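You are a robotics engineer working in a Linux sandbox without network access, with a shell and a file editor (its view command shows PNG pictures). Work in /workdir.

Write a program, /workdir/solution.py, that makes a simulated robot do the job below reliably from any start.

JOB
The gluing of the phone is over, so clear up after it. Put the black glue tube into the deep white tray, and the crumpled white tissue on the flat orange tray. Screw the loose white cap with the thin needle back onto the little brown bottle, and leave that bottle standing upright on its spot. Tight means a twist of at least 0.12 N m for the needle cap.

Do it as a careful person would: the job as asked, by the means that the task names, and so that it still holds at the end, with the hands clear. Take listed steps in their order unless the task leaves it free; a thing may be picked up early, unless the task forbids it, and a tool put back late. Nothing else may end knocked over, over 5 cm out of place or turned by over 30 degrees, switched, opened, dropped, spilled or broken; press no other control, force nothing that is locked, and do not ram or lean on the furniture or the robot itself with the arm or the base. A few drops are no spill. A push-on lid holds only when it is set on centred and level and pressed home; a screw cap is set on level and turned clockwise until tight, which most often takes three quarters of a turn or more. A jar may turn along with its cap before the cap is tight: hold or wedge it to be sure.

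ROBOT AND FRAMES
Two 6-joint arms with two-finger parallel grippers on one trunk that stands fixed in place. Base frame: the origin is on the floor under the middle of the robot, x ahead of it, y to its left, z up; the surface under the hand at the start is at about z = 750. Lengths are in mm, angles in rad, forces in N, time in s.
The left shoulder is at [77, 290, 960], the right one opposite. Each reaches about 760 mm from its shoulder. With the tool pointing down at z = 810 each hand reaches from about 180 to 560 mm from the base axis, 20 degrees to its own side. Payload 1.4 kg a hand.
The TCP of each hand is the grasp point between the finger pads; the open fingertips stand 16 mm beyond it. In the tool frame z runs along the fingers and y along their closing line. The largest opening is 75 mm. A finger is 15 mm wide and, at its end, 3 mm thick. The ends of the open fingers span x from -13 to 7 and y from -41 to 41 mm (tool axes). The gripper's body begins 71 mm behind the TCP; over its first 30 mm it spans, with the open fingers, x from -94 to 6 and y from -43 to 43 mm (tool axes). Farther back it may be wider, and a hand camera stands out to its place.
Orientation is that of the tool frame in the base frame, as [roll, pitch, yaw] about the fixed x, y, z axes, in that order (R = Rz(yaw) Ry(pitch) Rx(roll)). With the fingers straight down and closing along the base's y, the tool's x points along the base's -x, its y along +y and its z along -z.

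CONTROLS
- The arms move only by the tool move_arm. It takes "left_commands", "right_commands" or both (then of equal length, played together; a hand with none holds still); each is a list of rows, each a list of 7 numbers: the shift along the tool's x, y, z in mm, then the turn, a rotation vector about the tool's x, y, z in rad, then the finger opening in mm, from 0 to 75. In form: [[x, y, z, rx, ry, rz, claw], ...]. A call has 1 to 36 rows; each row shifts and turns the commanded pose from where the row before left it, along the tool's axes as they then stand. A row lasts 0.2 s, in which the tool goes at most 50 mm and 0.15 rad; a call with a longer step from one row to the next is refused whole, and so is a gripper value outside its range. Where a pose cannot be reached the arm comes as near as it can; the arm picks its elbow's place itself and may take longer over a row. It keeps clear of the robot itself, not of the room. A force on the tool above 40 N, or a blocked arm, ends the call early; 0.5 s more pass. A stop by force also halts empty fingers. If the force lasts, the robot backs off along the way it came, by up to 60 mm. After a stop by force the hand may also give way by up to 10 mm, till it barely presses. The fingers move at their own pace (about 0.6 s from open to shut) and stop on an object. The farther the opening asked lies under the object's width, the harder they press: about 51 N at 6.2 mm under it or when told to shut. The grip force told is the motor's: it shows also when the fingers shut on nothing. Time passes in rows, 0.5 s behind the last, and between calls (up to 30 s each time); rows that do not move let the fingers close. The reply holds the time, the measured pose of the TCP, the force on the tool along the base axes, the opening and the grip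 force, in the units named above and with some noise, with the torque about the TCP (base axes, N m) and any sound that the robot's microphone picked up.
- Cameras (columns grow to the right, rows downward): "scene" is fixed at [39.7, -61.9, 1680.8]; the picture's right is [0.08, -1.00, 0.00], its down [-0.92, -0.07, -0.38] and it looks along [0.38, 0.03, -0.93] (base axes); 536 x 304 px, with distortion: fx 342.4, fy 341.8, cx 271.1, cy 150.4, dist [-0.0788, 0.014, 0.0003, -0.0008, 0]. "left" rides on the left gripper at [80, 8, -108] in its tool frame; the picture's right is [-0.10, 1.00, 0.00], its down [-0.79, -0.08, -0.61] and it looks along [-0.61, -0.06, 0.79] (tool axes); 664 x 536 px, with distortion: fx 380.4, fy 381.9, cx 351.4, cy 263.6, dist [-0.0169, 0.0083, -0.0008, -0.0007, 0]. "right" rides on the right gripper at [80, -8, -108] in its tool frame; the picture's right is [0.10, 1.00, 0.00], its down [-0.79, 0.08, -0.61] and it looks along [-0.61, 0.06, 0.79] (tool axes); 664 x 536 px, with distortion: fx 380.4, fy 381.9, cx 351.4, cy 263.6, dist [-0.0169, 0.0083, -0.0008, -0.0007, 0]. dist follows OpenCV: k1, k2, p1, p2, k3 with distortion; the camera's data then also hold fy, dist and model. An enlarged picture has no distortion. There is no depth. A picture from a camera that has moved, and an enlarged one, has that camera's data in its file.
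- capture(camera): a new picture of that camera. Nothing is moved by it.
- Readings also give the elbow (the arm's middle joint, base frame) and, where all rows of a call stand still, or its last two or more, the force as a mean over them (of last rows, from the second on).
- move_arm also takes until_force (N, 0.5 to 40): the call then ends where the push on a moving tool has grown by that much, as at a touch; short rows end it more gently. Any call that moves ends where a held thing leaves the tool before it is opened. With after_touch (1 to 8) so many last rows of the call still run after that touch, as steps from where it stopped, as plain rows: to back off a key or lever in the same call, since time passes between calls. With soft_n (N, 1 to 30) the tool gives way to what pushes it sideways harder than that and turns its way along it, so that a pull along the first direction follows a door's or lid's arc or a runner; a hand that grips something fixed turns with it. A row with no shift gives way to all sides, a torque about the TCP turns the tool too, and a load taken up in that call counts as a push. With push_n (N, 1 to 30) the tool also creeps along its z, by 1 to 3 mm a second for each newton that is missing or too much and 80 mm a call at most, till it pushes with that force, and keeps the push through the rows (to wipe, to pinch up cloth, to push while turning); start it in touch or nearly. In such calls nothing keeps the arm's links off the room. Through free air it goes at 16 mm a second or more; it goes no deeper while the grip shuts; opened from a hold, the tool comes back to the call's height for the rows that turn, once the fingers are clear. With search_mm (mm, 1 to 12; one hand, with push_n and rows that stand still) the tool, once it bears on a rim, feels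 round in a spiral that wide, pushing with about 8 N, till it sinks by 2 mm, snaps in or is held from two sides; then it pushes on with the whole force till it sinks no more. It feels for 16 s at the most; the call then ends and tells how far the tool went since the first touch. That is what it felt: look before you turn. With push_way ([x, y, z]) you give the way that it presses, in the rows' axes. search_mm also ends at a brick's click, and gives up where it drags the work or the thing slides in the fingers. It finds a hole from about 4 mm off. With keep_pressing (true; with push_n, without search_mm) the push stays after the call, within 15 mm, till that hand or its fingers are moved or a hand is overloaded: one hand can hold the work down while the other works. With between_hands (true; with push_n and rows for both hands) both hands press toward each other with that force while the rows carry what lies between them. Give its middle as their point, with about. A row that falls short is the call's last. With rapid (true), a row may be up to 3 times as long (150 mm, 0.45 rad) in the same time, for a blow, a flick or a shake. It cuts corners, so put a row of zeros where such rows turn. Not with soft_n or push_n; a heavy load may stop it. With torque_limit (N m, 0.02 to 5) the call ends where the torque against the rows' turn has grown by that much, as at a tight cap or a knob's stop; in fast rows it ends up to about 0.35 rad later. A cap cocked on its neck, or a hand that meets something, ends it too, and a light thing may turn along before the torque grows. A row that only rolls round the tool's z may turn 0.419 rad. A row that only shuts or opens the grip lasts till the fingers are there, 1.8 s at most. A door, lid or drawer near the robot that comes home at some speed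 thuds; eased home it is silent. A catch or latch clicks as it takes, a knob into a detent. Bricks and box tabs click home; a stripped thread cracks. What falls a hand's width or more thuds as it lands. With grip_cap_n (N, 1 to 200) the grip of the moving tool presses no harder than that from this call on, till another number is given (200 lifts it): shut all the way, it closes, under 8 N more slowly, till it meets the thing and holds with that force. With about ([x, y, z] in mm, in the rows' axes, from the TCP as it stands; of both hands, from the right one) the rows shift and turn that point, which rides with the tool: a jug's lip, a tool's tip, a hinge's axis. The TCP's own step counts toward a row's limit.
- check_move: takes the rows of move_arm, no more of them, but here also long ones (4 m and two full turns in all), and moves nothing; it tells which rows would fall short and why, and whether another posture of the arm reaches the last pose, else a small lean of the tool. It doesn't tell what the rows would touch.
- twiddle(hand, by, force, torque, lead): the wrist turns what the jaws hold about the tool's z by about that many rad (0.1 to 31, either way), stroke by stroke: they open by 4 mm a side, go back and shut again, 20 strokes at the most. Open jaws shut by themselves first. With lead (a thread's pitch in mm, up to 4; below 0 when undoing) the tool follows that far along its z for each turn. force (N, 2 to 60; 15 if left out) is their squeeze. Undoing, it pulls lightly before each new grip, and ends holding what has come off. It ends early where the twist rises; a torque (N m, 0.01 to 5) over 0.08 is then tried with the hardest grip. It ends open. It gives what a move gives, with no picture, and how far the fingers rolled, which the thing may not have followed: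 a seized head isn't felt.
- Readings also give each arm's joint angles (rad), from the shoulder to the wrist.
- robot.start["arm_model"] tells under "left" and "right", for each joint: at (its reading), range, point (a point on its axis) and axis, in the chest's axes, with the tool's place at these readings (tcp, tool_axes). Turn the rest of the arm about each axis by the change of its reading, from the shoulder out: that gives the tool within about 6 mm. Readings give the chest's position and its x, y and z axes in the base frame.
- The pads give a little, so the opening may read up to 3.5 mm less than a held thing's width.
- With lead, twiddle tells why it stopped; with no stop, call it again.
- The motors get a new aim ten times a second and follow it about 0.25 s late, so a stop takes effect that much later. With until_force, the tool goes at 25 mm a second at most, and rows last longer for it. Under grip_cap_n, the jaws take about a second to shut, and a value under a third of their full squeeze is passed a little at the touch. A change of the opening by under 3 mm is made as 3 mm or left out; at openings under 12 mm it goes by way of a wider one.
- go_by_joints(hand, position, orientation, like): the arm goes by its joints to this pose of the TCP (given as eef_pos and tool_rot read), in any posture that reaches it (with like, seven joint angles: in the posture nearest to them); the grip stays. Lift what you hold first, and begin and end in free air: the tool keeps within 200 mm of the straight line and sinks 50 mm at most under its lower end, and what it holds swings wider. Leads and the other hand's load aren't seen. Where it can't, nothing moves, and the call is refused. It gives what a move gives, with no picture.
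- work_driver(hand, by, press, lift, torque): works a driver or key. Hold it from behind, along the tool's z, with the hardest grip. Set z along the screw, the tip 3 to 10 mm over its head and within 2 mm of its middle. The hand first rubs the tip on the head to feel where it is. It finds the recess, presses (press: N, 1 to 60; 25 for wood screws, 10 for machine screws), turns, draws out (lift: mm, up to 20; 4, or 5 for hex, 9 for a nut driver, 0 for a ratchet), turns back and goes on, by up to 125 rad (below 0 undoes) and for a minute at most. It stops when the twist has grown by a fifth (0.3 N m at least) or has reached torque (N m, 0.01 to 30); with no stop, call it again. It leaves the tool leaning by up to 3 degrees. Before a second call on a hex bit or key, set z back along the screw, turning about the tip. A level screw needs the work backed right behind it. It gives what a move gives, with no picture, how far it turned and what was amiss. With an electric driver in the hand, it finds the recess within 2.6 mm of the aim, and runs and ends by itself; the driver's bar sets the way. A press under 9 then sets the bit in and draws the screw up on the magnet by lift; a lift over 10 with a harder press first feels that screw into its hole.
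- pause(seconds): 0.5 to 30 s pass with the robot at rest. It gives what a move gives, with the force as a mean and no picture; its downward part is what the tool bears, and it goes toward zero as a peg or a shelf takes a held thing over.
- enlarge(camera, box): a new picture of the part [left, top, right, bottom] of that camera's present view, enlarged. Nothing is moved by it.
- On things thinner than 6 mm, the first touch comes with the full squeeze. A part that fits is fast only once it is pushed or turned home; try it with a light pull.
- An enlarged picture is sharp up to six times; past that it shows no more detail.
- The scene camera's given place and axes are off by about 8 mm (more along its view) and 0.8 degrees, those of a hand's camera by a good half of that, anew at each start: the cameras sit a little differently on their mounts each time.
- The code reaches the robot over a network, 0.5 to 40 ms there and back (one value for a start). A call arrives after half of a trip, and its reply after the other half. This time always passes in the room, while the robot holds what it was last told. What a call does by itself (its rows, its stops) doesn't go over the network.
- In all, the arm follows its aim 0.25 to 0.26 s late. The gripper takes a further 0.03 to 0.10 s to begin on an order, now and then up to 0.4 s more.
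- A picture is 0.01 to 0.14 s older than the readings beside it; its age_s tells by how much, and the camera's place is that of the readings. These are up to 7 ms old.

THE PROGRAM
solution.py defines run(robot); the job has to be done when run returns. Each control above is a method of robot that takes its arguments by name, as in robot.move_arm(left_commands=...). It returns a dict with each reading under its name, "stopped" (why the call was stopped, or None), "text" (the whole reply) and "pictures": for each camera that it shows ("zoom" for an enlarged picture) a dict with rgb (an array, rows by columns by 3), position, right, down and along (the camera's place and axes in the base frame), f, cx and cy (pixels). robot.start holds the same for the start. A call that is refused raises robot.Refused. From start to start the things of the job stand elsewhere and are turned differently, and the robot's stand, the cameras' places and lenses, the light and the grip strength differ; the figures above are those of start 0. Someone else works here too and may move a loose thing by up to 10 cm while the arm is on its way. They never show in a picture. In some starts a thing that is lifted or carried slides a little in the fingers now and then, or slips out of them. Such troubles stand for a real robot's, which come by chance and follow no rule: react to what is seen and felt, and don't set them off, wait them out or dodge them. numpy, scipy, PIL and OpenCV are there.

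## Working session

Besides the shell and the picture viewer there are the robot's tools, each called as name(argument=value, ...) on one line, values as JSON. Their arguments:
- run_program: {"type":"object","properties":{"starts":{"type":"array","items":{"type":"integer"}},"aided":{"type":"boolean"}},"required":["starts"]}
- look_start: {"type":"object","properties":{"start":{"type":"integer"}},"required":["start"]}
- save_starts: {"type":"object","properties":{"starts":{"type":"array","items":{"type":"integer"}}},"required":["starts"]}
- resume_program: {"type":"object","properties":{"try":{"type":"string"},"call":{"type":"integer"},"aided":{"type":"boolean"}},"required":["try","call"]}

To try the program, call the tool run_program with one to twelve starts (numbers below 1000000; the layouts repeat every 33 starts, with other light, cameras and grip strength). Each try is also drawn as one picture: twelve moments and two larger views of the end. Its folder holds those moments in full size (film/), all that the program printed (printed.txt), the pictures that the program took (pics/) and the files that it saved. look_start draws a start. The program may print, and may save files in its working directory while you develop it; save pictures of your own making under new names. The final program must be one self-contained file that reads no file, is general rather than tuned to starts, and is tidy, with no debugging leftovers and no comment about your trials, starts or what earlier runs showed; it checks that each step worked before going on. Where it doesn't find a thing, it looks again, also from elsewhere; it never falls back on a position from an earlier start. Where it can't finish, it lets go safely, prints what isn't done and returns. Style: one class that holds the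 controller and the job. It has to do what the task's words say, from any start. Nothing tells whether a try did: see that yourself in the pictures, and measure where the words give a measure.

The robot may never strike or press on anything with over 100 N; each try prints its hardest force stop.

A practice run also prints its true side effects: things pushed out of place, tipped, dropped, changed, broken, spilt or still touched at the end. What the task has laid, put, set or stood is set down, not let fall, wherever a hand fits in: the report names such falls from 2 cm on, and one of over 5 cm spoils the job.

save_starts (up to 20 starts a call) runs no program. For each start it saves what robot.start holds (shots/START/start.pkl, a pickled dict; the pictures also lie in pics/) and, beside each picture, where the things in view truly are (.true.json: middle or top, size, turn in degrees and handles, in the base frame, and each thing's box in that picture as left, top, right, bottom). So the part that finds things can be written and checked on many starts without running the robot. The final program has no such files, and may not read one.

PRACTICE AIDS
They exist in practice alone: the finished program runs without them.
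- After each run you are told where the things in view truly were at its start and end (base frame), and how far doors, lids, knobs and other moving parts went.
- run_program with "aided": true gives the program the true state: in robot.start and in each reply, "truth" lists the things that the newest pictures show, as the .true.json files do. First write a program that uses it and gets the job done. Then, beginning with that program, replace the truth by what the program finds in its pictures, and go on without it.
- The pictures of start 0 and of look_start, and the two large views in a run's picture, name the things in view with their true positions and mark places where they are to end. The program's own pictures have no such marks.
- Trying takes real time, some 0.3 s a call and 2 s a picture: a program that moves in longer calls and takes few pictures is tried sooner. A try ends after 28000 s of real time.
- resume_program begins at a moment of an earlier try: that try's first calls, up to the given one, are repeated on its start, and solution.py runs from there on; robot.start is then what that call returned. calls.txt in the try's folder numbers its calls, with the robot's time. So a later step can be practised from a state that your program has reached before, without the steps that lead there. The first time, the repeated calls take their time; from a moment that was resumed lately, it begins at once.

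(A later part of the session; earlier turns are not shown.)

```bash
cd /workdir; cat dev/p4_find.py dev/p5_plan.py
```

```text
    # ---------------------------------------------------------------- finding things from above

    def top_view(self, views, height, middle=(460, 0), half=(350, 480), step=2.0):
        """The pictures laid onto a level this high above the bench, as tones against the bench's own."""
        corner = np.array(middle[:2], float) - half
        xs, ys = (np.arange(0, 2 * half[k], step) + corner[k] for k in (0, 1))
        grid = np.stack([*np.meshgrid(xs, ys), np.full((len(ys), len(xs)), self.bench + height)], -1)
        layers = []
        for view in views:
            pixels = self.project(view, grid).astype(np.float32)
            load = self.solids(view.load.name, view.tool @ view.load.pose) if view.load else ()
            free = ~self.covered(view, load)
            seen = cv2.remap(free.astype(np.uint8), pixels, None, cv2.INTER_NEAREST) > 0
            seen &= np.linalg.norm(grid - view.pose[:3, 3], axis=2) < 620
            if seen.sum() > 200:
                layers.append(np.ma.array(self.sample(self.tones(view, 0.6), pixels), mask=np.dstack([~seen] * 3)))
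        if not layers:
            raise Setback("the place is in no picture")
        layers = np.ma.array(layers)
        for _ in range(3):
            few = layers[:, ::4, ::4]
            layers -= np.ma.median((few - np.ma.median(few, 0)).reshape(len(few), -1, 3), 1).filled(0)[:, None, None]
        tones = np.ma.median(layers, 0)
        seen, grey = ~np.ma.getmaskarray(tones)[..., 0], tones.filled(0).mean(2)
        counts, levels = np.histogram(grey[seen], np.arange(4.0, 5.8, 0.02))
        usual = levels[ndimage.gaussian_filter1d(counts * 1.0, 4).argmax()]
        tones = (tones - np.ma.median(tones[seen & (np.abs(grey - usual) < 0.1)], 0)).filled(0).astype(np.float32)
        return Bag(tones=tones, seen=seen, corner=corner, step=step)

    @staticmethod
    def features(top):
        """What each place of a top view looks like, from -1 (not at all) to 1, and 0 where it is not seen."""
        def blur(image, width):
            return cv2.GaussianBlur(image, (0, 0), width / top.step)

        def ramp(image, low, high):
            return blur((2 * np.clip((image - low) / (high - low), 0, 1) - 1) * inner, 1.5)

        inner = cv2.erode(top.seen.astype(np.float32), np.ones((int(12 / top.step) | 1,) * 2))
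        grey, (red, green, blue) = top.tones.mean(2), top.tones.transpose(2, 0, 1)
        bluish = blur(blue - red, 1.5)
        rough = blur(np.abs(blur(grey, 1.0) - blur(grey, 3.0)), 2.0)
        tinted = np.maximum(np.abs(bluish), np.abs(blur(red - green, 1.5)))
        ridge = cv2.morphologyEx(grey, cv2.MORPH_TOPHAT, cv2.getStructuringElement(cv2.MORPH_ELLIPSE, (int(10 / top.step) | 1,) * 2))
        return dict(ridge=ramp(cv2.dilate(ridge, np.ones((2, 2))), 0.02, 0.06), dark=ramp(-cv2.morphologyEx(grey, cv2.MORPH_OPEN, np.ones((int(4 / top.step) | 1,) * 2)), 0.35, 0.8),
                     white=ramp(0.06 - np.abs(bluish - 0.085), 0.0, 0.04), orange=ramp(red - green, 0.25, 0.5),
                     brown=ramp(0.19 - np.abs(bluish + 0.25) - 2 * np.abs(blur(red - green, 1.5) + 0.4 * bluish), 0.0, 0.08),
                     plain=ramp(-tinted - 0.2 * np.maximum(-grey - 0.6, 0), -0.22, -0.12), rough=ramp(rough, 0.004, 0.016),
                     bare=ramp(-np.maximum(rough / 0.012, tinted / 0.08), -1.3, -0.7), seen=inner)

    def spot(self, name, views, last=None, count=1):
        """Where these pictures are most like this thing, as (score, pose), the best first: anywhere, or round its last pose."""
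        kind, step = KINDS[name], 2.0 if last is None else 1.5
        middle, reach = AREA if last is None else (last[:2, 3], np.array([120, 120]))
        top = self.top_view(views, kind.level, middle, reach + kind.size[0] / 2 + 20, step)
        features, found = self.features(top), []
        centre, span = np.round((middle - top.corner) / step), (reach / step).astype(int)
        before = 0.0 if last is None else self.bearing(last[:3, 0])

        def scores(angle, pixel, span):
            turn = np.array([[np.cos(angle), np.sin(angle)], [-np.sin(angle), np.cos(angle)]]) / step
            total = 0
            for feature, weight, points in kind.marks:
                seen = 1 if last is None else 0.1 + 0.9 * self.slide([(1, features["seen"], pixel + points @ turn)], span)
                total = total + self.slide([(weight, features[feature], pixel + points @ turn)], span) / seen
            return total

        notch = 0.05 if name == WHITE_TRAY else 0.18
        turns = self.wrap(np.arange(0, kind.symmetry, notch), kind.symmetry)
        total = np.array([scores(before + turn, centre, span) for turn in turns])
        if last is not None:
            away = np.linalg.norm(np.indices(total.shape[1:]) - span[0], axis=0) * step
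            total -= 0.1 * np.minimum(away / 60, 1) + 0.1 * np.minimum(np.abs(turns), 1)[:, None, None]
        for _ in range(count):
            k, y, x = np.unravel_index(total.argmax(), total.shape)
            total[:, max(y - 12, 0):y + 13, max(x - 12, 0):x + 13] = -9
            pixel, angle = centre + [x, y] - span, before + turns[k]
            fine = np.array([scores(angle + notch / 6 * k, pixel, 4) for k in range(-4, 5)])
            k, y, x = np.array(ndimage.center_of_mass(np.maximum(fine - fine.max() + 0.015, 0))) - 4
            found.append((float(fine.max()), self.frame([*(top.corner + (pixel + [x, y]) * step), self.bench], UP * (angle + notch / 6 * k))))
        return found

    def spot_cap(self, views, last=None):
        """The loose cap, told from other small things by its needle and strap in the two nearest pictures."""
        best = (0.0, None)
        for _, place in self.spot(NEEDLE_CAP, views, last, 8):
            shown = []
            for view in sorted(views, key=lambda view: np.linalg.norm(view.pose[:3, 3] - place[:3, 3])):
                x, y = self.project(view, place[:3, 3]).astype(int)
                if 20 < x < view.rgb.shape[1] - 20 and y > 20 and self.arms[view.hand].free[y - 15:y + 30, x - 15:x + 15].sum() == 1350:
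                    shown.append(view)
            guesses = [self.resting_cap(place[:3, 3], heading) for heading in np.arange(24) * np.pi / 12]
            fits = [self.find_cap(view, guesses, 8) for view in shown[:2]]
            if fits:
                pose = fits[0][0]
                best = max(best, (np.mean([fit[2] for fit in fits]), self.resting_cap(pose[:3, 3], self.bearing(pose[:3, 2]))),
                           key=lambda found: found[0])
        return best

    def find(self, name, views, last=None):
        score, pose = self.spot_cap(views, last) if name == NEEDLE_CAP else self.spot(name, views, last)[0]
        if last is not None and pose is not None: self.trace("see", name, score, pose, last)  # DBG
        return pose if score > KINDS[name].least else None

    def take_stock(self, views):
        """Finds the things of the job in the pictures of a survey, and marks all else on the bench as clutter."""
        found = {name: self.find(name, views) for name in NAMES}
        self.things, self.lost = {name: pose for name, pose in found.items() if pose is not None}, False
        top = self.top_view(views, 12, AREA[0], AREA[1] + 150)
        features = self.features(top)
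        taken = ((features["bare"] <= 0) | (features["dark"] > 0)).astype(np.uint8)
        places = np.dstack([*np.indices(taken.shape)[::-1] * top.step, taken * 0]) + [*top.corner, 0]
        for name, pose in self.things.items():
            taken[self.outside(name, pose, places) < 18] = 0
        taken = cv2.morphologyEx(cv2.morphologyEx(taken, cv2.MORPH_OPEN, np.ones((4, 4))), cv2.MORPH_CLOSE, np.ones((9, 9)))
        free = ndimage.label(cv2.dilate(cv2.morphologyEx(taken, cv2.MORPH_OPEN, np.ones((10, 10))), np.ones((5, 5))) == 0)[0]
        self.clutter = Bag(taken=1.0 * (free != np.bincount(free[free > 0]).argmax()), corner=top.corner, step=top.step)

    def where(self, name):
        if name not in self.things:
            self.lost = True
            raise Setback(f"the {name} is not to be seen")
        return self.things[name]

    def look_round(self, hand, place):
        """Pictures of a place and all round it from well above."""
        heading, views = self.bearing(place - self.arms[hand].points[0]), []
        for back, side in ((0, 60), (0, -60), (120, -60), (120, 60)):
            pose = self.tool(self.carry(self.frame([*place[:2], self.bench], UP * heading), [-back, side, 0]), heading)
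            pose[0, 3] = max(pose[0, 3], 250)
            self.travel(hand, self.raised(hand, pose, TALLEST + 35))
            views.append(self.look(hand))
        return views

    def strayed(self, name, pose, last):
        corners = np.array([[1, 1, 0], [1, -1, 0], [-1, 1, 0], [-1, -1, 0]]) * KINDS[name].size / 2
        return np.linalg.norm(self.carry(pose, corners) - self.carry(last, corners), axis=1).max() > 25

    def see(self, hand, name):
        """Finds a thing anew round its last place, with a wider look if it seems to have left it. Returns its motion."""
        last = self.where(name)
        pose = self.find(name, [self.look(hand)], last)
        if pose is None or self.strayed(name, pose, last):
            pose = self.find(name, self.look_round(hand, last[:3, 3]), last)
        if pose is None:
            self.lost = True
            raise Setback(f"the {name} is no longer where it was")
        self.things[name] = pose
        return pose @ np.linalg.inv(last)

    # ---------------------------------------------------------------- keeping clear

    def outside(self, name, pose, points):
        """How far these points lie outside a thing's footprint."""
        return (np.abs(self.carry(np.linalg.inv(pose), points)[..., :2]) - np.array(KINDS[name].size[:2]) / 2).max(-1)

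    def solids(self, name, pose):
        """Points all over a thing at this pose, in convex groups."""
        def rings(*profile):
            return np.concatenate([np.c_[loop(2 * radius, 2 * radius, 12), np.full(12, height)] for radius, height in profile])

        length, width, height = KINDS[name].size
        if name in GRIPS:
            parts = [np.array(list(product(np.linspace(-length / 2, length / 2, 7), (-width / 2, width / 2), (0, height))))]
        else:
            parts = [rings((9.9, -0.3), (9.9, 11), (1, 29)), np.concatenate([TETHER + [0, y, z] for y in (-2, 2) for z in (-1, 1)])]
        if name == BROWN_BOTTLE:
            parts.append(rings((16, -SEATED), (16, -10), (7, 0)))
        return [self.carry(pose, part) for part in parts]

    def hull(self, pose, opening, load=None):
        """Points all over the hand and its load."""
        points = [(x, side * (opening / 2 + y), 16 - 68 * t) for t in (0, 0.15, 0.3, 0.5, 0.75, 1) for side in (-1, 1)
                  for x in (7, -3 - 46 * t, -3 - 92 * t) for y in (0, 3 + 25 * t)]
        points += product((6, -44, -94), (-60, -20, 20, 60), (-65,))
        points += product((30, 72, 104), (-25, 0, 25), (-104, -138))
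        points += product((-10,), (-30, 30), (-170, -240))
        return np.concatenate([self.carry(pose, points), *(self.solids(load.name, pose @ load.pose) if load else ())])

    def risk(self, points, skip=(), clutter=CLUTTER):
        """By how much, all told, these points come too near to what stands on the bench."""
        heights = np.zeros(len(points))
        if self.clutter:
            cells = (points[:, 1::-1] - self.clutter.corner[::-1]) / self.clutter.step
            heights = clutter * ndimage.map_coordinates(self.clutter.taken, cells.T, order=0, mode="nearest")
        for name, pose in self.things.items():
            if name not in skip:
                outside = self.outside(name, pose, points)
                near = (outside < MARGIN) & ((outside > -MARGIN - 7) | (name != WHITE_TRAY))
                heights = np.maximum(heights, near * (KINDS[name].size[2] + MARGIN))
        return np.maximum(heights + self.bench - points[:, 2], 0).sum()

    def raised(self, hand, pose, height):
        """The pose lifted, and drawn in toward the shoulder as far as the arm needs."""
        inward = (self.arms[hand].points[0] - pose[:3, 3]) * [1, 1, 0]
        for back in range(0, 200, 10):
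            lifted = self.shifted(pose, inward / np.linalg.norm(inward) * back + UP * height)
            if self.reaches(hand, lifted):
                return lifted
        raise Setback(f"the {hand} arm does not reach above {pose[:3, 3].round()}")

    def is_clear(self, hand, pose):
        arm = self.arms[hand]
        return not self.risk(self.hull(pose, arm.opening, arm.load), [arm.load and arm.load.name], TALLEST)

    def above(self, hand, pose, height):
        """The pose lifted by this much, or as much more as keeps the hand clear."""
        while height < TALLEST + 20 and not self.is_clear(hand, self.raised(hand, pose, height)):
            height += 15
        return self.raised(hand, pose, height)

    def travel(self, hand, goal, pace=1.0):
        """Up, across and down to a pose, no higher than needed."""
        here, start, end = self.true_tool(hand), self.joints(hand), self.solve_or_fail(hand, goal)
        for level in max(here[2, 3], goal[2, 3]) + np.arange(0, 210, 15):
            tops = [self.solve_or_fail(hand, self.raised(hand, pose, level - pose[2, 3])) if level > pose[2, 3] + 5 else angles
                    for pose, angles in ((here, start), (goal, end))]
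            across = self.between(hand, *tops)
            if level > self.bench + TALLEST + 60 or all(self.is_clear(hand, self.true_tool(hand, angles)) for angles in across[:-1]):
                break
        self.follow(hand, self.between(hand, start, tops[0]) + across + self.between(hand, tops[1], end), pace=pace, rest=1)

    # ---------------------------------------------------------------- the tube and the tissue

    def stance(self, hand, name, places, pitch, skip):
        """The best reachable way to have the fingers round this thing at one of these (cost, pose), as (cost, tool, pose)."""
        grip, options, shoulder = GRIPS[name], [], self.arms[hand].points[0]
        for (cost, place), flip, roll in product(places, (0, np.pi), np.radians([0, 8, -8, 15, -15]) if name == TUBE else [0]):
            heading = self.bearing(place[:3, 0]) + flip
            if abs(self.wrap(heading - self.bearing(place[:3, 3] - shoulder))) < 2.1:
                pose = self.tool([0, 0, 0], heading, pitch, roll)
                lowest = self.hull(pose, grip.wide)[:12, 2].min()
                pose[:3, 3] = place[:3, 3] - self.carry(pose, [2, 0, 8]) * [1, 1, 0] + UP * (2 - lowest)
                points = np.concatenate([self.hull(pose, grip.wide), *self.solids(name, self.shifted(place, UP))])
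                options.append((cost + 4 * abs(pitch) + 12 * abs(roll) + self.risk(points, skip) / 20, pose, place))
        for option in sorted(options, key=lambda option: option[0])[:150]:
            if option[0] < 40 and self.reaches(hand, option[1], self.shifted(option[1], 25 * UP)):
                return option
        return None

    def turned(self, name, pose):
        """The ways in which this thing may be taken to lie, as (cost, pose). The tissue is nearly round."""
        turns = np.radians(np.arange(-45, 46, 15)) if name == TISSUE else [0]
        return [(3 * np.sin(turn) ** 2, pose @ self.frame(turn=UP * turn)) for turn in turns]

    def berths(self, name, tray):
        """Where this thing may be laid in its tray, as (cost, pose)."""
        if name == TISSUE:
            return self.turned(name, self.where(tray))
        places = [(abs(x) / 15 + abs(y) / 10 + abs(turn) / 10, self.where(tray) @ self.frame([x, y, 3], UP * np.radians(turn)))
                  for x, y, turn in product((0, 14, -14), (0, 10, -10, 20, -20), (0, 8, -8, 16, -16, 24, -24))]
        return [(cost, pose) for cost, pose in places if self.outside(tray, self.things[tray], self.solids(name, pose)[0]).max() < -12]

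    def route(self, name, tray, pose, hands=HANDS):
        """The best way for one hand to take this thing from this pose to its tray, as (cost, hand, pitch, tool)."""
        ways = []
        for hand, pitch in product(hands, PITCHES):
            if not ways or 8 * abs(pitch) < min(way[0] for way in ways):
                take = self.stance(hand, name, self.turned(name, pose), pitch, [name])
                lay = take and self.stance(hand, name, self.berths(name, tray), pitch, [name, tray if name == TISSUE else None])
                if lay:
                    ways.append((take[0] + lay[0], hand, pitch, take[1]))
        return min(ways, key=lambda way: way[0], default=None)

    def first_leg(self, name):
        """The best way to take up a thing that no one hand can bring to its tray."""
        takes = [(self.stance(hand, name, self.turned(name, self.where(name)), pitch, [name]), hand, pitch)
                 for hand, pitch in product(HANDS, PITCHES)]
        ways = [(take[0], hand, pitch, take[1]) for take, hand, pitch in takes if take]
        if not ways:
            raise Setback(f"the {name} is out of reach")
        return min(ways, key=lambda way: way[0])

    def relay(self, hand, name, tray, pitch):
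        """A bare place where this hand can lay the thing down for the other one to take it to its tray."""
        other = HANDS[hand == "left"]
        places, here = [], self.true_tool(hand)[:3, 3]
        for x, y in product(range(260, 620, 30), range(-240, 241, 30)):
            place = np.array([x, y, self.bench])
            pose = self.frame(place, UP * self.bearing(place - self.arms[other].points[0]))
            room = self.risk(self.carry(pose, list(product(range(-90, 91, 15), (-45, -22, 0, 22, 45), (1,)))), [name])
            if not room:
                places.append((np.linalg.norm(place - here) / 100, pose))
        ways = []
        for cost, pose in sorted(places, key=lambda place: place[0]):
            lay = self.stance(hand, name, [(cost, pose)], pitch, [name])
            onward = lay and self.route(name, tray, pose, [other])
            if onward:
                ways.append((lay[0] + onward[0], *lay[1:]))
            if len(ways) == 4:
                break
        return min(ways, key=lambda way: way[0], default=None)

    def close_in(self, hand, name, pose, looks):
        """Brings the hand toward a pose at this thing, which it looks at from each (height, way back). Returns how that lay off."""
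        total = np.eye(4)
        for height, back in looks:
            aim, last = total @ pose, self.where(name)
            self.travel(hand, self.above(hand, self.shifted(aim, back * np.cross(UP, aim[:3, 1])), height))
            total = self.see(hand, name) @ total
            if self.strayed(name, self.things[name], last):
                raise Setback(f"the {name} has been moved")
        return total

    def holds(self, hand):
        return self.state[hand + "_gripper_force"] > 1.2 and self.state[hand + "_opening"] > 8

    def pick(self, name, tray):
        grip = GRIPS[name]
        _, hand, pitch, pose = self.route(name, tray, self.where(name)) or self.first_leg(name)
        self.trace("pick", hand, pitch, pose)  # DBG
        self.make_way(hand)
        self.arms[hand].opening = grip.wide
        pose = self.close_in(hand, name, pose, ((115, 0), (40, 0))) @ pose
        self.travel(hand, self.shifted(pose, 28 * UP), pace=0.5)
        self.settle(hand, self.shifted(pose, 28 * UP), 1.5)
        self.line(hand, self.shifted(pose, 7 * UP), pace=0.25, rest=1)
        self.touch(hand)
        pose[2, 3] = self.true_tool(hand)[2, 3] + 2
        self.line(hand, pose, pace=0.2, rest=1)
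        self.grip(hand, grip.shut, grip_cap_n=grip.squeeze)
        self.trace("grip", hand)  # DBG
        if not self.holds(hand):
            raise Setback(f"the fingers missed the {name}")
        lying = self.shifted(self.things[name], UP * (self.hull(pose, grip.wide)[:12, 2].min() - 2 - self.bench))
        self.arms[hand].load = Bag(name=name, pose=np.linalg.inv(pose) @ lying, pitch=pitch, home=pose)
        self.line(hand, self.raised(hand, pose, 25), pace=0.3, rest=1)
        return hand

    def lay(self, hand, pose):
        """Sets the load down from above this pose and lets go."""
        arm = self.arms[hand]
        name, grip = arm.load.name, GRIPS.get(arm.load.name, Bag(loose=CAP_WIDE, above=0))
        self.travel(hand, self.raised(hand, pose, 42))
        self.line(hand, self.shifted(pose, 22 * UP), pace=0.4)
        self.line(hand, self.shifted(pose, 10 * UP), pace=0.25, rest=1)
        self.touch(hand)
        self.trace("touch", hand)  # DBG
        if grip.above:
            self.line(hand, self.shifted(self.true_tool(hand), grip.above * UP), pace=0.2, rest=1)
        lying = self.true_tool(hand) @ arm.load.pose
        self.things[name], arm.load = self.frame([*lying[:2, 3], self.bench], UP * self.bearing(lying[:3, 0])), None
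        for opening in np.linspace(self.state[hand + "_opening"], grip.loose, 4)[1:]:
            self.grip(hand, opening)
        self.withdraw(hand)

    def withdraw(self, hand, height=100):
        here = self.true_tool(hand)
        self.line(hand, self.raised(hand, here, 30), pace=0.3)
        self.line(hand, self.raised(hand, here, height), pace=0.7, rest=1)

    def put(self, hand, name, tray):
        load = self.arms[hand].load
        if not self.holds(hand):
            raise Setback(f"the {name} has slipped out")
        way = self.stance(hand, name, self.berths(name, tray), load.pitch, [name, tray if name == TISSUE else None])
        self.trace("put", way)  # DBG
        if way:
            height = max(45, self.bench + 165 - (way[1] @ self.arms[hand].mount)[2, 3])
            pose = self.close_in(hand, tray, way[1], ((height + 40, KINDS[tray].size[0] / 2 - 45), (height, 0))) @ way[1]
        else:
            way = self.relay(hand, name, tray, load.pitch)
            self.trace("relay", way)  # DBG
            pose = way[1] if way else load.home
        self.lay(hand, pose)

    def lies_in(self, name, tray):
        """Whether the thing, by its last sighting, lies wholly inside the white tray or mainly on the orange one."""
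        points = self.solids(name, self.where(name))[0] if name == TUBE else self.where(name)[:3, 3]
        return self.outside(tray, self.where(tray), points).max() < (-2 if name == TUBE else -20)

    def bring(self, name, tray):
        """One try at bringing a thing to its tray. Tells whether it is there."""
        if not self.holder() and self.lies_in(name, tray):
            return True
        hand = self.holder() or self.pick(name, tray)
        self.put(hand, name, tray)
        self.see(hand, name)
        if self.outside(tray, self.things[tray], self.things[name][:3, 3]) < 30:
            self.see(hand, tray)
        return self.lies_in(name, tray)

    def holder(self):
        return next((hand for hand in HANDS if self.arms[hand].load), None)
```

```bash
cd /workdir; cat dev/p6_cap.py dev/p7_job.py
```

```text
    # ---------------------------------------------------------------- the cap

    def arc(self, hand, held, point):
        """The longest run of reachable tool poses that turn the held cap clockwise, upright at this point."""
        poses = [self.frame(point, -UP * turn) @ np.linalg.inv(held) for turn in np.arange(36) * np.pi / 18]
        runs = [[]]
        for pose, reached in zip(poses * 2, [self.reaches(hand, pose) for pose in poses] * 2):
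            if reached:
                runs[-1].append(pose)
            else:
                runs.append([])
        return max(runs, key=len)

    def pinch(self, cap, heading, pitch, depth):
        """The tool pose that has the cap's skirt between the fingertips, which reach this far below the middle of its foot."""
        pose = self.tool([0, 0, 0], heading, pitch)
        lowest = self.hull(pose, CAP_WIDE)[:12, 2].min()
        pose[:3, 3] = self.carry(cap, [0, 0, 5]) - self.carry(pose, [1.5, 0, 11])
        pose[2, 3] = cap[2, 3] - depth - lowest
        return pose

    def see_loose_cap(self, hand):
        last = self.where(NEEDLE_CAP)
        view, heading = self.zoom(hand, self.carry(last, [-6, 0, 8]), 80), self.bearing(last[:3, 2])
        guesses = [self.shifted(self.resting_cap(last[:3, 3], heading + turn), UP * (last[2, 3] - self.resting_cap((0, 0), 0)[2, 3]))
                   for turn in np.radians([0, 10, -10])]
        pose, share, score = self.find_cap(view, guesses, 15, hidden=self.covered(view))
        self.trace("loose", view, [(CAP, pose)], pose, share, score)  # DBG
        if share < 0.55 or score < KINDS[NEEDLE_CAP].least:
            self.see(hand, NEEDLE_CAP)
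            raise Setback("the cap has been moved")
        self.things[NEEDLE_CAP] = self.frame(pose[:3, 3], self.resting_cap((0, 0), self.bearing(pose[:3, 2]))[:3, :3])

    def take_cap(self):
        cap, neck, options = self.where(NEEDLE_CAP), self.where(BROWN_BOTTLE)[:3, 3] + 49 * UP, []
        for hand, flip, pitch in product(HANDS, (0, np.pi), np.radians(np.arange(-13, 40, 5))):
            pose = self.pinch(cap, self.bearing(cap[:3, 2]) + flip, pitch, -0.5)
            tilt = np.arccos(-pose[:3, 2] @ cap[:3, 2])
            if tilt < 0.8 and self.reaches(hand, pose, self.shifted(pose, 25 * UP)):
                cost = 6 * tilt + self.risk(self.hull(pose, CAP_WIDE), [NEEDLE_CAP]) / 20
                options.append((cost, hand, flip, pitch, np.linalg.inv(pose) @ cap))
        ways = []
        for hand in HANDS:
            upright = len(self.arc(hand, np.linalg.inv(self.pinch(np.eye(4), 0, 0, 0)), neck))
            for cost, _, flip, pitch, held in sorted((o for o in options if o[1] == hand), key=lambda option: option[0])[:4]:
                run = len(self.arc(hand, held, neck))
                if min(run, upright) > 3:
                    ways.append((cost - run / 12 - upright / 4, hand, flip, pitch))
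        if not ways:
            raise Setback("no hand reaches both the cap and the bottle")
        _, hand, flip, pitch = min(ways, key=lambda way: way[0])

        def aim():
            return self.pinch(self.things[NEEDLE_CAP], self.bearing(self.things[NEEDLE_CAP][:3, 2]) + flip, pitch, -0.5)

        self.trace("pick", hand, pitch, aim())  # DBG
        self.make_way(hand)
        self.arms[hand].opening = CAP_WIDE
        self.travel(hand, self.raised(hand, aim(), 90))
        for height in (45, 22, 10):
            self.see_loose_cap(hand)
            self.line(hand, self.raised(hand, aim(), height), pace=0.4, rest=1)
        self.see_loose_cap(hand)
        self.settle(hand, self.shifted(aim(), 10 * UP), 1.2)
        self.line(hand, aim(), pace=0.15, rest=1)
        self.settle(hand, aim(), 1.0)
        self.shut_on_cap(hand)
        self.arms[hand].load = Bag(name=NEEDLE_CAP, pose=np.linalg.inv(aim()) @ self.things[NEEDLE_CAP], home=aim())
        self.line(hand, self.raised(hand, aim(), 25), pace=0.3, rest=1)
        return hand

    def shut_on_cap(self, hand):
        self.grip(hand, 25)
        self.grip(hand, 0, grip_cap_n=200)
        self.trace("grip", hand)  # DBG
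        if not 14 < self.state[hand + "_opening"] < 21:
            raise Setback("the fingers missed the cap")

    def see_held_cap(self, hand, view, tilts):
        """Where the cap sits in the fingers, in which it may have slid or tipped."""
        load = self.arms[hand].load
        guesses = [view.tool @ self.frame([0, 0, 11], [0, tilt, 0]) @ self.frame([0, 0, -11]) @ load.pose for tilt in np.radians(tilts)]
        pose, share, score = self.find_cap(view, guesses, 8, (3, 1.5, 5, 0.03, 0.1), self.covered(view))
        self.trace("held", view, [(CAP, pose)], (np.linalg.inv(view.tool) @ pose)[:3, 2:].T.ravel(), share, score)  # DBG
        if share < 0.45 or not self.holds(hand):
            raise Setback("the cap is not seen in the fingers")
        load.pose = np.linalg.inv(view.tool) @ pose
        return pose

    def see_bottle(self, hand, view, cap, reach):
        """The standing bottle in this enlarged picture, beside or under a cap at this pose."""
        last = self.where(BROWN_BOTTLE)
        pose, share, score = self.find_bottle(view, last[:3, 3], reach, self.covered(view, self.solids(NEEDLE_CAP, cap)))
        self.trace("bottle", view, [(BOTTLE, pose)], pose[:3, 3], share, score)  # DBG
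        if share < 0.6 or score < 0.9:
            self.line(hand, self.raised(hand, self.true_tool(hand), max(self.bench + 130 - view.tool[2, 3], 0)), pace=0.5, rest=1)
            self.see(hand, BROWN_BOTTLE)
            raise Setback("the bottle has been moved")
        self.things[BROWN_BOTTLE] = self.frame(pose[:3, 3])
        return pose

    def set_cap_on(self, hand):
        load = self.arms[hand].load
        self.see_held_cap(hand, self.zoom(hand, self.carry(self.true_tool(hand), [0, 0, 6]), 70), range(-20, 21, 4))
        neck = self.where(BROWN_BOTTLE)[:3, 3] + 49 * UP
        run = self.arc(hand, load.pose, neck)
        if len(run) < 3:
            self.lost = True
            raise Setback(f"the {hand} hand does not reach the bottle")
        turn = self.bearing((run[1] @ load.pose)[:3, 0])
        self.strap = turn + np.pi

        def aim(gap):
            return self.frame(neck + gap * UP, UP * turn) @ np.linalg.inv(load.pose)

        self.travel(hand, self.raised(hand, aim(0), 38), pace=0.7)
        for gap in (18, 8, *[3] * 9):
            cap = self.true_tool(hand) @ load.pose
            view = self.zoom(hand, (self.carry(cap, 15 * UP) + neck - 25 * UP) / 2, 80 + (cap[2, 3] - neck[2]) / 2)
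            cap = self.see_held_cap(hand, view, (0, 4, -4, 8, -8))
            neck = self.carry(self.see_bottle(hand, view, cap, 12), 49 * UP)
            aside, over = np.linalg.norm((cap[:3, 3] - neck)[:2]), cap[2, 3] - neck[2]
            self.trace("over", cap[:3, 3] - neck, np.degrees(np.arccos(cap[2, 2])))  # DBG
            if over < -1.8 and aside < 1.5:
                break
            if 1 < over < 5 and aside < 1 and cap[2, 2] > 0.999:
                self.inch(hand, aim(-5))
            else:
                self.settle(hand, aim(gap), 0.6)
        else:
            self.line(hand, self.shifted(self.true_tool(hand), 20 * UP), pace=0.3, rest=1)
            raise Setback("the cap does not go over the neck")
        self.stand, self.arms[hand].load = self.things[BROWN_BOTTLE][:3, 3], None
        del self.things[NEEDLE_CAP]
        self.stroke(hand, cap)

    def turning(self, hand, cap, most):
        """Tool poses that turn the cap clockwise about its upright axis, as far as the arm reaches."""
        here, poses = self.true_tool(hand), []
        for turn in np.arange(0.1, most, 0.1):
            poses.append(self.frame(cap[:3, 3], -UP * turn) @ self.frame(-cap[:3, 3]) @ here)
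            if not self.reaches(hand, poses[-1]):
                return poses[:-1]
        return poses

    def stroke(self, hand, cap):
        """Turns the gripped cap on the standing bottle, which a light push keeps from turning along."""
        before = self.heading(self.true_tool(hand))
        try:
            postures = self.postures(hand, self.turning(hand, cap, 4.2))
            self.follow(hand, [self.joints(hand)], pace=0.1, rest=1, press=PRESS)
            self.follow(hand, postures, rest=1, press=PRESS)
        finally:
            self.strap += self.heading(self.true_tool(hand)) - before
        self.trace("stroke", np.degrees(self.wrap(self.heading(self.true_tool(hand)) - before + 2.5) - 2.5))  # DBG
        self.relax(hand)

    def see_capped(self, hand, reach=8):
        """The cap on the bottle, which stands or hangs from this hand, and how high its foot is above the bottle's."""
        load = self.arms[hand].load
        if load:
            guess = self.true_tool(hand) @ load.pose
            self.strap = self.bearing(-guess[:3, 0])
        else:
            guess = self.where(BROWN_BOTTLE) @ self.frame(SEATED * UP, UP * (self.strap + np.pi))
        view = self.zoom(hand, self.carry(guess, -5 * UP), 85)
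        if load:
            bottle = self.find_bottle(view, self.carry(guess, -SEATED * UP), reach, self.covered(view, self.solids(NEEDLE_CAP, guess)), 0.1)[0]
        else:
            bottle = self.see_bottle(hand, view, guess, reach)
        guesses = [bottle @ self.frame(44 * UP, UP * (self.strap + np.pi + turn)) for turn in (0, 0.2, -0.2)]
        cap, share, score = self.find_cap(view, guesses, 2, (1, 1, 3, 0.03, 0.03), self.covered(view))
        seat = (np.linalg.inv(bottle) @ cap)[:3, 3]
        self.trace("capped", view, [(CAP, cap), (BOTTLE, bottle)], seat, share, score, (np.linalg.inv(view.tool) @ cap)[:3, 2:].T.ravel())  # DBG
        if share < 0.5 or np.linalg.norm(seat[:2]) > 2.5 or seat[2] > 47.5:
            self.lost = True
            raise Setback("the cap is not seen on the bottle")
        if load:
            cap = bottle @ self.frame(seat[2] * UP, UP * (self.strap + np.pi))
            load.pose = np.linalg.inv(view.tool) @ cap
            return cap, seat[2]
        return self.frame(cap[:3, 3], UP * (self.strap + np.pi)), seat[2]

    def grip_capped(self):
        """Grips the cap on the bottle from above, with the strap between the fingers and ahead of them if that can be."""
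        cap, options = self.frame(self.where(BROWN_BOTTLE)[:3, 3] + 44 * UP), []
        for hand in HANDS:
            run = self.arc(hand, np.linalg.inv(self.pinch(np.eye(4), 0, 0, 0)), cap[:3, 3])
            for k, pose in enumerate(run[1:], 1):
                off = abs(self.wrap(self.heading(pose) - self.strap))
                if min(off, np.pi - off) < 0.5:
                    cost = k - len(run) + 12 * (off > 1) + 4 * min(off, np.pi - off) + 8 * self.arms[hand].parked
                    options.append((cost, hand, self.heading(pose), off < 1))
        if not options:
            raise Setback("no hand can grip the cap on the bottle")
        _, hand, heading, ahead = min(options)
        self.make_way(hand)
        self.arms[hand].opening = 36
        self.travel(hand, self.raised(hand, self.pinch(cap, heading, 0, 0), 44))
        for height in (14, 5):
            cap = self.see_capped(hand, 12)[0]
            self.line(hand, self.shifted(self.pinch(cap, heading, 0, 0), height * UP), pace=0.3, rest=1)
        cap = self.see_capped(hand)[0]
        self.settle(hand, self.pinch(cap, heading, 0, 0), 0.7)
        self.shut_on_cap(hand)
        return hand, ahead

    def screw_down(self):
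        """Turns the cap until it is all but down, then lifts the bottle by it."""
        for _ in range(8):
            hand, ahead = self.grip_capped()
            cap, height = self.see_capped(hand)
            if height > SEATED + 0.9 or not ahead:
                self.stroke(hand, cap)
                cap, height = self.see_capped(hand)
            if ahead and height < SEATED + 1.6:
                here = self.true_tool(hand)
                self.arms[hand].load = Bag(name=BROWN_BOTTLE, pose=np.linalg.inv(here) @ cap, home=here)
                self.line(hand, self.raised(hand, here, 15), pace=0.2, rest=1)
                self.see_capped(hand)
                return hand
            self.release_cap(hand)
        raise Setback("the cap does not go down")

    def release_cap(self, hand):
        self.relax(hand)
        self.grip(hand, 36)
        self.withdraw(hand, 46)

    def clasp(self, hand, cap):
        """The level tool pose that has the foot of the bottle that hangs from this cap between the fingers."""
        heading = self.bearing(cap[:3, 3] - self.arms[hand].points[0])
        return self.tool(self.carry(cap, (15 - SEATED) * UP), heading, np.pi / 2) @ self.frame([0, 0, -2])

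    def meeting(self, hand):
        """Where this hand can turn the bottle's cap, with the strap away from the other hand, which holds the bottle."""
        helper, load, here = HANDS[hand == "left"], self.arms[hand].load, self.things[BROWN_BOTTLE][:3, 3]
        middle = np.array([330, 200 * self.arms[hand].side, self.bench])
        for share, height, turn in product(np.linspace(0, 1, 5), (115, 140, 165), (0, 0.4, 0.8)):
            cap = self.frame(here + share * (middle - here) + (height + SEATED) * UP)
            clasp = self.clasp(helper, cap)
            cap = cap @ self.frame(turn=UP * (self.heading(clasp) - 1.9 - turn))
            poses = [cap @ self.frame(turn=-UP * angle) @ np.linalg.inv(load.pose) for angle in (-0.1, 0, 0.4, 0.8)]
            approach = [clasp @ self.frame([0, 0, z]) for z in (5, -55)]
            if self.reaches(hand, *poses) and self.reaches(helper, *approach) and not any(
                    self.risk(self.hull(pose, 60), [BROWN_BOTTLE]) for pose in approach):
                return poses[1]
        raise Setback("the hands cannot meet at the bottle")

    def wring(self, hand, helper):
        """One stroke of the cap against the helper's hold. The friction in the two readings of the twist cancels out."""
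        clasp = self.clasp(helper, self.see_capped(hand)[0])
        self.line(helper, clasp, pace=0.3, rest=1)
        self.line(helper, clasp, pace=0.3, rest=1)
        self.grip(helper, 38)
        self.grip(helper, 0, grip_cap_n=45)
        self.trace("grip", helper)  # DBG
        if not 25 < self.state[helper + "_opening"] < 34:
            raise Setback("the fingers missed the bottle")
        for pose in self.turning(hand, self.true_tool(hand) @ self.arms[hand].load.pose, 1.3):
            self.line(hand, pose, pace=0.5, rest=2)
            self.twist = max(self.twist, (self.state[hand + "_torque"][2] - self.state[helper + "_torque"][2]) / 2)
            if self.twist > TWIST:
                break
        self.trace("twist", self.twist, self.state[hand + "_torque"], self.state[helper + "_torque"])  # DBG
        self.grip(helper, 60)

    def tighten(self, hand):
        """The other hand holds the hanging bottle while its cap is turned until the twist has risen."""
        helper, start = HANDS[hand == "left"], self.meeting(hand)
        self.travel(hand, start, pace=0.7)
        clasp = self.clasp(helper, self.see_capped(hand)[0])
        ready = clasp @ self.frame([0, 0, -55])
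        entry = self.tool(ready[:3, 3] + 70 * UP - 70 * clasp[:3, 2], self.heading(clasp), 0.8)
        self.arms[helper].opening = 60
        self.swing(helper, entry)
        self.swing(helper, ready)
        try:
            for _ in range(6):
                self.wring(hand, helper)
                if self.twist > TWIST:
                    break
                self.line(helper, ready, pace=0.4, rest=1)
                self.line(hand, start, pace=0.7, rest=1)
        finally:
            self.grip(helper, 60)
            self.line(helper, ready, pace=0.4)
            self.swing(helper, entry)
            self.park(helper)

    def stand_bottle(self, hand):
        """Sets the bottle back on its spot."""
        load, place = self.arms[hand].load, self.things[BROWN_BOTTLE][:3, 3]
        if np.linalg.norm(place - self.stand) < 40:
            place = self.stand
        self.see_capped(hand)
        now = self.heading(self.true_tool(hand))
        run = self.arc(hand, load.pose, place + SEATED * UP)
        if not run:
            raise Setback("the bottle's spot is out of reach")
        pose = min(run, key=lambda pose: abs(self.wrap(self.heading(pose) - now)) +
                   self.risk(self.solids(NEEDLE_CAP, pose @ load.pose)[1], [BROWN_BOTTLE]) / 20)
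        self.travel(hand, self.raised(hand, pose, 25), pace=0.7)
        self.line(hand, self.shifted(pose, 7 * UP), pace=0.2, rest=1)
        self.touch(hand)
        self.trace("touch", hand)  # DBG
        self.strap = self.bearing(-(self.true_tool(hand) @ load.pose)[:3, 0])
        self.things[BROWN_BOTTLE], self.arms[hand].load = self.frame(place), None
        self.release_cap(hand)

    def cap_bottle(self):
        """One try at capping the bottle, from wherever the last one ended. Tells whether it is done."""
        hand = self.holder() or (NEEDLE_CAP in self.things and self.take_cap())
        if hand and self.arms[hand].load.name == NEEDLE_CAP:
            self.twist = 0.0
            self.set_cap_on(hand)
            self.release_cap(hand)
        hand = self.holder() or self.screw_down()
        if self.twist < TWIST:
            self.tighten(hand)
        self.stand_bottle(hand)
        return self.see_capped(hand)[1] < SEATED + 1.2 and self.twist > 0.7 * TWIST

    # ---------------------------------------------------------------- the job

    def recover(self, empty=False):
        """After a setback: notes what has slipped out and clears the hands, also of their loads if asked or a thing is lost."""
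        for hand in HANDS:
            arm = self.arms[hand]
            if arm.load and self.holds(hand):
                if empty or self.lost:
                    self.lay(hand, arm.load.home)
            elif not arm.parked:
                if arm.load:
                    self.things[arm.load.name][:2, 3] = self.true_tool(hand)[:2, 3]
                arm.load = None
                self.relax(hand)
                self.grip(hand, max(arm.opening, 48))
                self.withdraw(hand, max(40, self.bench + 130 - self.true_tool(hand)[2, 3]))

    def persist(self, step, *arguments, tries=8):
        """Repeats a step until it tells that it is done."""
        troubled = False
        for _ in range(tries):
            try:
                if troubled:
                    self.recover()
                troubled = False
                if step(*arguments):
                    return True
            except (Setback, self.robot.Refused) as trouble:
                print(f"Setback: {trouble}")
                troubled = True
        return False

    def prepare(self):
        views = [self.view_of(hand, self.robot.start["pictures"][hand]) for hand in HANDS] + self.survey()
        self.calibrate(views)
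        self.take_stock(views)
        self.trace("stock", views)  # DBG
        return True

    def attend(self, step, *arguments):
        """A step of the job, after a new survey if a thing has been lost."""
        if self.lost:
            self.take_stock(self.survey())
        return step(*arguments)

    def clear_hands(self):
        self.recover(empty=True)
        return True

    def retire(self):
        for hand in HANDS:
            self.park(hand)
        return True

    def work(self):
        steps = {"the glue tube is not in the white tray": (self.bring, TUBE, WHITE_TRAY),
                 "the tissue is not on the orange tray": (self.bring, TISSUE, ORANGE_TRAY),
                 "the cap is not tight on the standing bottle": (self.cap_bottle,)}
        ready, undone = self.persist(self.prepare, tries=3), []
        for words, step in steps.items():
            if not (ready and self.persist(self.attend, *step)):
                undone.append(words)
                ready = ready and self.persist(self.clear_hands, tries=3)
        self.persist(self.retire, tries=3)
        print("Not done: " + "; ".join(undone) if undone else "Done.")
```

```bash
cd /workdir; cat dev/dbg.py dev/main.py dev/r1.py rep.py dev/off.py dev/sub.py; ls runs/033_start2 | head -80
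```

```text
import pickle, time
np.set_printoptions(precision=2, suppress=True, linewidth=160)
def say(c, h, tag='', goal=None):
    T = c.true_tool(h); s = c.state
    extra = '' if goal is None else f"miss {T[:3,3]-goal[:3,3]} {np.degrees(c.turn_of(T@np.linalg.inv(goal)))}"
    print(f"{tag} t={s['t']} {h} {T[:3,3].round(1)} {extra} F {s[h+'_ft_force']} T {s[h+'_torque']} op {s[h+'_opening']} {s[h+'_gripper_force']}")
def truth(c, name):
    t = c.state['truth']; t = t['things'] if isinstance(t, dict) else t
    t = [x for x in t if x['name'] == name]
    return t[0] if t else None
def draw(c, view, items, name):
    im = view.rgb.copy()
    for shape, pose in items:
        for u in c.project(view, c.carry(pose, c.outline(view, shape, pose, 6.)[0])):
            cv2.circle(im, tuple(np.int32(u*16)), 14, (255, 0, 0), -1, cv2.LINE_AA, 4)
    cv2.imwrite(name, im[..., ::-1])
def save_views(c, views, name):
    out = []
    for v in views:
        d = dict(vars(v)); d['rgb'] = cv2.imencode('.png', v.rgb)[1]; out.append(d)
    pickle.dump((out, {h: dict(vars(a)) for h, a in c.arms.items()}, c.bench, c.things, dict(strap=c.strap,twist=c.twist,stand=c.stand)), open(name, 'wb'))
def cal(c, name):
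    views = c.survey(); c.calibrate(views); save_views(c, views, name)
    for h in HANDS: print(np.degrees(c.arms[h].offsets), c.arms[h].mount[:3,3])
    return views
def load_cal(c, path):
    for h, a in pickle.load(open(path, 'rb'))[1].items():
        for k in ('offsets', 'mount', 'free', 'given_mount'): setattr(c.arms[h], k, a[k])
        c.arms[h].opening = c.state[h+'_opening']
def lean(T):
    return 'lean %.1f toward %.0f' % (np.degrees(np.arccos(abs(T[2,2]))), np.degrees(np.arctan2(T[1,2], T[0,2])))
FLIP = np.diag([-1., 1, -1, 1])
def resumed(robot, start, path):
    now = dict(robot.start); robot.start = pickle.load(open(f'/workdir/shots/{start}/start.pkl', 'rb'))
    c = ClearUp(robot); c.state.update(now); load_cal(c, '/workdir/' + path)
    for h in HANDS:
        if c.state[h+'_gripper_force'] > 3: c.arms[h].opening = 0
    return c
def both(c,h,held,bot,name,span=80):
    T=c.true_tool(h); mid=(c.carry(T@held,[0,0,20])+c.carry(bot,[0,0,20]))/2
    v=c.zoom(h,mid,span)
    gs=[v.tool@held@c.frame(turn=[0,a,0]) for a in np.radians(np.arange(-8,9,4))]
    p,share,score=c.find_cap(v,gs,10,[4,2,6,.03,.1]); q=np.linalg.inv(v.tool)@p
    b,bs,bsc=c.find_bottle(v,bot[:3,3],8,c.covered(v,p))
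    r=np.linalg.inv(b)@p
    print(name,'held',q[:3,3],q[:3,2],round(share,2),'bottle',b[:3,3],lean(b),round(bs,2),'rel',r[:3,3],lean(r))
    draw(c,v,[(CAP,p),(BOTTLE,b)],name+'.png')
    return q,b
def tr(c,names=('needle',)):
    t=c.state['truth']; t = t['things'] if isinstance(t, dict) else t
    print('   ',[(x['name'],x['centre'],x.get('yaw'),x.get('tilt')) for x in t if any(n in x['name'] for n in names)])
def capped(c,h,bot,name):
    v=c.zoom(h,c.carry(bot,[0,0,40]),80)
    cap=bot@c.frame([0,0,44])
    b,bs,bsc=c.find_bottle(v,bot[:3,3],8,c.covered(v,cap))
    p,share,score=c.find_cap(v,[b@c.frame([0,0,44],[0,0,a]) for a in np.arange(24)*np.pi/12],3,[2,2,3,.03,.03])
    r=np.linalg.inv(b)@p; q=np.linalg.inv(v.tool)@p
    print(name,'cap in tool',q[:3,3],q[:3,2],round(share,2),'bottle',b[:3,3],lean(b),round(bs,2),'rel',r[:3,3],lean(r),'strap',np.degrees(np.arctan2(-p[1,0],-p[0,0])).round())
    draw(c,v,[(CAP,p),(BOTTLE,b)],name+'.png')
    return p,b
def unload(c,h):
    r=c.call('go_by_joints',hand=h,position=c.state[h+'_eef_pos'],orientation=c.state[h+'_tool_rot'],like=c.state[h+'_joint angles']); c.arms[h].lead=np.zeros(6); return r
def tt(c,names=('tissue','black glue','parts tray')):
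    c.state.update(c.robot.capture(camera='scene'))
    t=c.state['truth']; t = t['things'] if isinstance(t, dict) else t
    for x in t:
        if any(n in x['name'] for n in names) and 'cap of' not in x['name']: print('    ',*[v for k,v in x.items() if k not in('box','size')])

def trace(c,what,*a):
    t=c.state['t']
    def P(T): return '(%.0f,%.0f,%.0f|%.0f)'%(*T[:2,3],T[2,3]-c.bench,np.degrees(c.bearing(T[:3,0])))
    def H(T): return '(%.0f,%.0f,%.0f|h%.0f p%.0f r%.0f)'%(*T[:2,3],T[2,3]-c.bench,np.degrees(c.heading(T)),np.degrees(np.arctan2(-T[2,0],-T[2,2])),np.degrees(np.arcsin(T[2,1])))
    if what in('see','again'): print(t,what,a[0],'%.2f'%a[1],P(a[2]),'d',(a[2]-a[3])[:2,3].round(0))
    elif what=='pick': print(t,'pick',a[0],H(a[2]))
    elif what in('put','relay'): print(t,what,a[0] and '%.1f %s'%(a[0][0],H(a[0][1])))
    elif what in('grip','touch'): s=c.state; h=a[0]; print(t,what,H(c.true_tool(h)),s[h+'_opening'],s[h+'_gripper_force'],s[h+'_ft_force'])
    elif what=='stock':
        print(t,'bench %.1f'%c.bench,{n:P(p) for n,p in c.things.items()})
        if not OFF: save_views(c,a[0],'survey.pkl'); pickle.dump(dict(c.robot.start),open('start.pkl','wb')); pickle.dump(c.clutter,open('clutter.pkl','wb'))
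    elif what in('loose','held','bottle','capped','hanging'):
        global NP; NP+=1; draw(c,a[0],a[1],'f%03d_%s.png'%(NP,what)); save_views(c,[a[0]],'f%03d.pkl'%NP); print(t,NP,what,*[P(x) if getattr(x,'shape',0)==(4,4) else np.round(x,2) for x in a[2:]])
    elif what in('stroke','twist') and 'truth' in c.state: print(t,what,*a); tt(c,('needle',))
    else: print(t,what,*[P(x) if getattr(x,'shape',0)==(4,4) else np.round(x,2) if isinstance(x,(float,np.ndarray)) else x for x in a])
ClearUp.trace=trace; OFF=False; NP=0
_look=ClearUp.look
def look(c,h):
    v=_look(c,h)
    if c.clutter is not None: LOOKS.append(v); save_views(c,[v],'look%02d.pkl'%len(LOOKS))
    return v
ClearUp.look=look; LOOKS=[]
def resume(robot,run,snap):
    now=dict(robot.start); robot.start=pickle.load(open(f'/workdir/runs/{run}/start.pkl','rb'))
    c=ClearUp(robot); c.state.update(now)
    vs,arms,c.bench,things=pickle.load(open(f'/workdir/runs/{run}/survey.pkl','rb'))[:4]
    for h in HANDS: vars(c.arms[h]).update(arms[h])
    vs=[Bag(**d) for d in vs]
    for v in vs: v.rgb=cv2.imdecode(v.rgb,1)
    if os.path.exists(f'/workdir/runs/{run}/clutter.pkl'): c.clutter=pickle.load(open(f'/workdir/runs/{run}/clutter.pkl','rb'))
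    else: c.take_stock(vs)
    _,arms,c.bench,c.things,*more=pickle.load(open(f'/workdir/runs/{run}/{snap}.pkl','rb'))
    for h in HANDS: vars(c.arms[h]).update(arms[h])
    if more: vars(c).update(more[0])
    return c
import os


def run(robot):
    ClearUp(robot).work()
def run(robot):
    c=resume(robot,'025_start0','f007'); print(c.persist(c.attend,c.cap_bottle,tries=3)); c.retire()
import sys,re,glob
# rep.py N... : brief of runs
for a in sys.argv[1:]:
    for d in sorted(glob.glob(f'runs/{int(a):03d}_*')):
        print('==',d)
        for l in open(d+'/printed.txt'):
            if re.search(r'^\S+ \d+ (held|bottle|capped|loose)|^\S+ over| grip | touch | put | pick |^     needle',l): continue
            m=re.search(r' see (.*?) (\d\.\d\d) .*d \[(.*)\]',l)
            if m and max(abs(float(x)) for x in m[3].split())<13: continue
            print(l.rstrip()[:230])
import glob, json, os, sys
src=''.join(open(f).read() for f in sorted(glob.glob('/workdir/dev/p?_*.py')))+open('/workdir/dev/dbg.py').read()
exec(compile(src,'main','exec'))
def offline(start, path=None):
    if not os.path.exists(f'/workdir/shots/{start}/start.pkl'): st=pickle.load(open(os.path.dirname(path)+'/start.pkl','rb'))
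    else: st=pickle.load(open(f'/workdir/shots/{start}/start.pkl','rb'))
    c=ClearUp(Bag(start=st))
    if path: load_cal(c,path)
    return c
def load_views(path):
    vs=[Bag(**d) for d in pickle.load(open(path,'rb'))[0]]
    for v in vs: v.rgb=cv2.imdecode(v.rgb,1); v.load=getattr(v,'load',None)
    return vs
def load_pic(c,h,f):
    p=json.load(open(f[:-4]+'.json')); p['rgb']=cv2.imread(f)[...,::-1]
    T=c.camera_reading(p)@np.linalg.inv(c.arms[h].given_mount)
    c.state[h+'_eef_pos']=T[:3,3]; c.state[h+'_tool_rot']=Rotation.from_matrix(T[:3,:3]).as_euler('xyz')
    return c.view_of(h,p)
TN=dict(zip(NAMES,('black glue tube','crumpled tissue','white tray','silicone parts tray','needle cap','needle bottle')))
LAY=pickle.load(open('/workdir/layouts.pkl','rb'))
def where(s,n):
    x=LAY[s%33][TN[n]]; return np.array((x.get('centre') or x['top'])[:2]),x.get('yaw',0)
OFF=True
def sub(path,*pairs):
    path='/workdir/dev/'+path; s=open(path).read()
    for a,b in pairs:
        assert s.count(a)>=1,(path,a)
        s=s.replace(a,b)
    open(path,'w').write(s)
def cut(path,start,end,new):
    path='/workdir/dev/'+path; s=open(path).read(); a=s.index(start); b=s.index(end,a) if end else len(s)
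    open(path,'w').write(s[:a]+new+s[b:])
calls.txt
clutter.pkl
f001.pkl
f001_loose.png
f002.pkl
f002_loose.png
f003.pkl
f003_loose.png
f004.pkl
f004_loose.png
f005.pkl
f005_held.png
f006.pkl
f006_held.png
f007.pkl
f007_bottle.png
f008.pkl
f008_held.png
f009.pkl
f009_bottle.png
f010.pkl
f010_held.png
f011.pkl
f011_bottle.png
f012.pkl
f012_held.png
f013.pkl
f013_bottle.png
f014.pkl
f014_held.png
f015.pkl
f015_bottle.png
f016.pkl
f016_held.png
f017.pkl
f017_bottle.png
f018.pkl
f018_held.png
f019.pkl
f019_bottle.png
f020.pkl
f020_held.png
f021.pkl
f021_bottle.png
f022.pkl
f022_held.png
f023.pkl
f023_bottle.png
f024.pkl
f024_held.png
f025.pkl
f025_bottle.png
f026.pkl
f026_held.png
f027.pkl
f027_bottle.png
f028.pkl
f028_held.png
f029.pkl
f029_held.png
f030.pkl
f030_held.png
f031.pkl
f031_held.png
f032.pkl
f032_bottle.png
f033.pkl
f033_held.png
f034.pkl
f034_bottle.png
f035.pkl
f035_held.png
f036.pkl
f036_bottle.png
f037.pkl
f037_held.png
f038.pkl
f038_bottle.png
f039.pkl
f039_held.png
```

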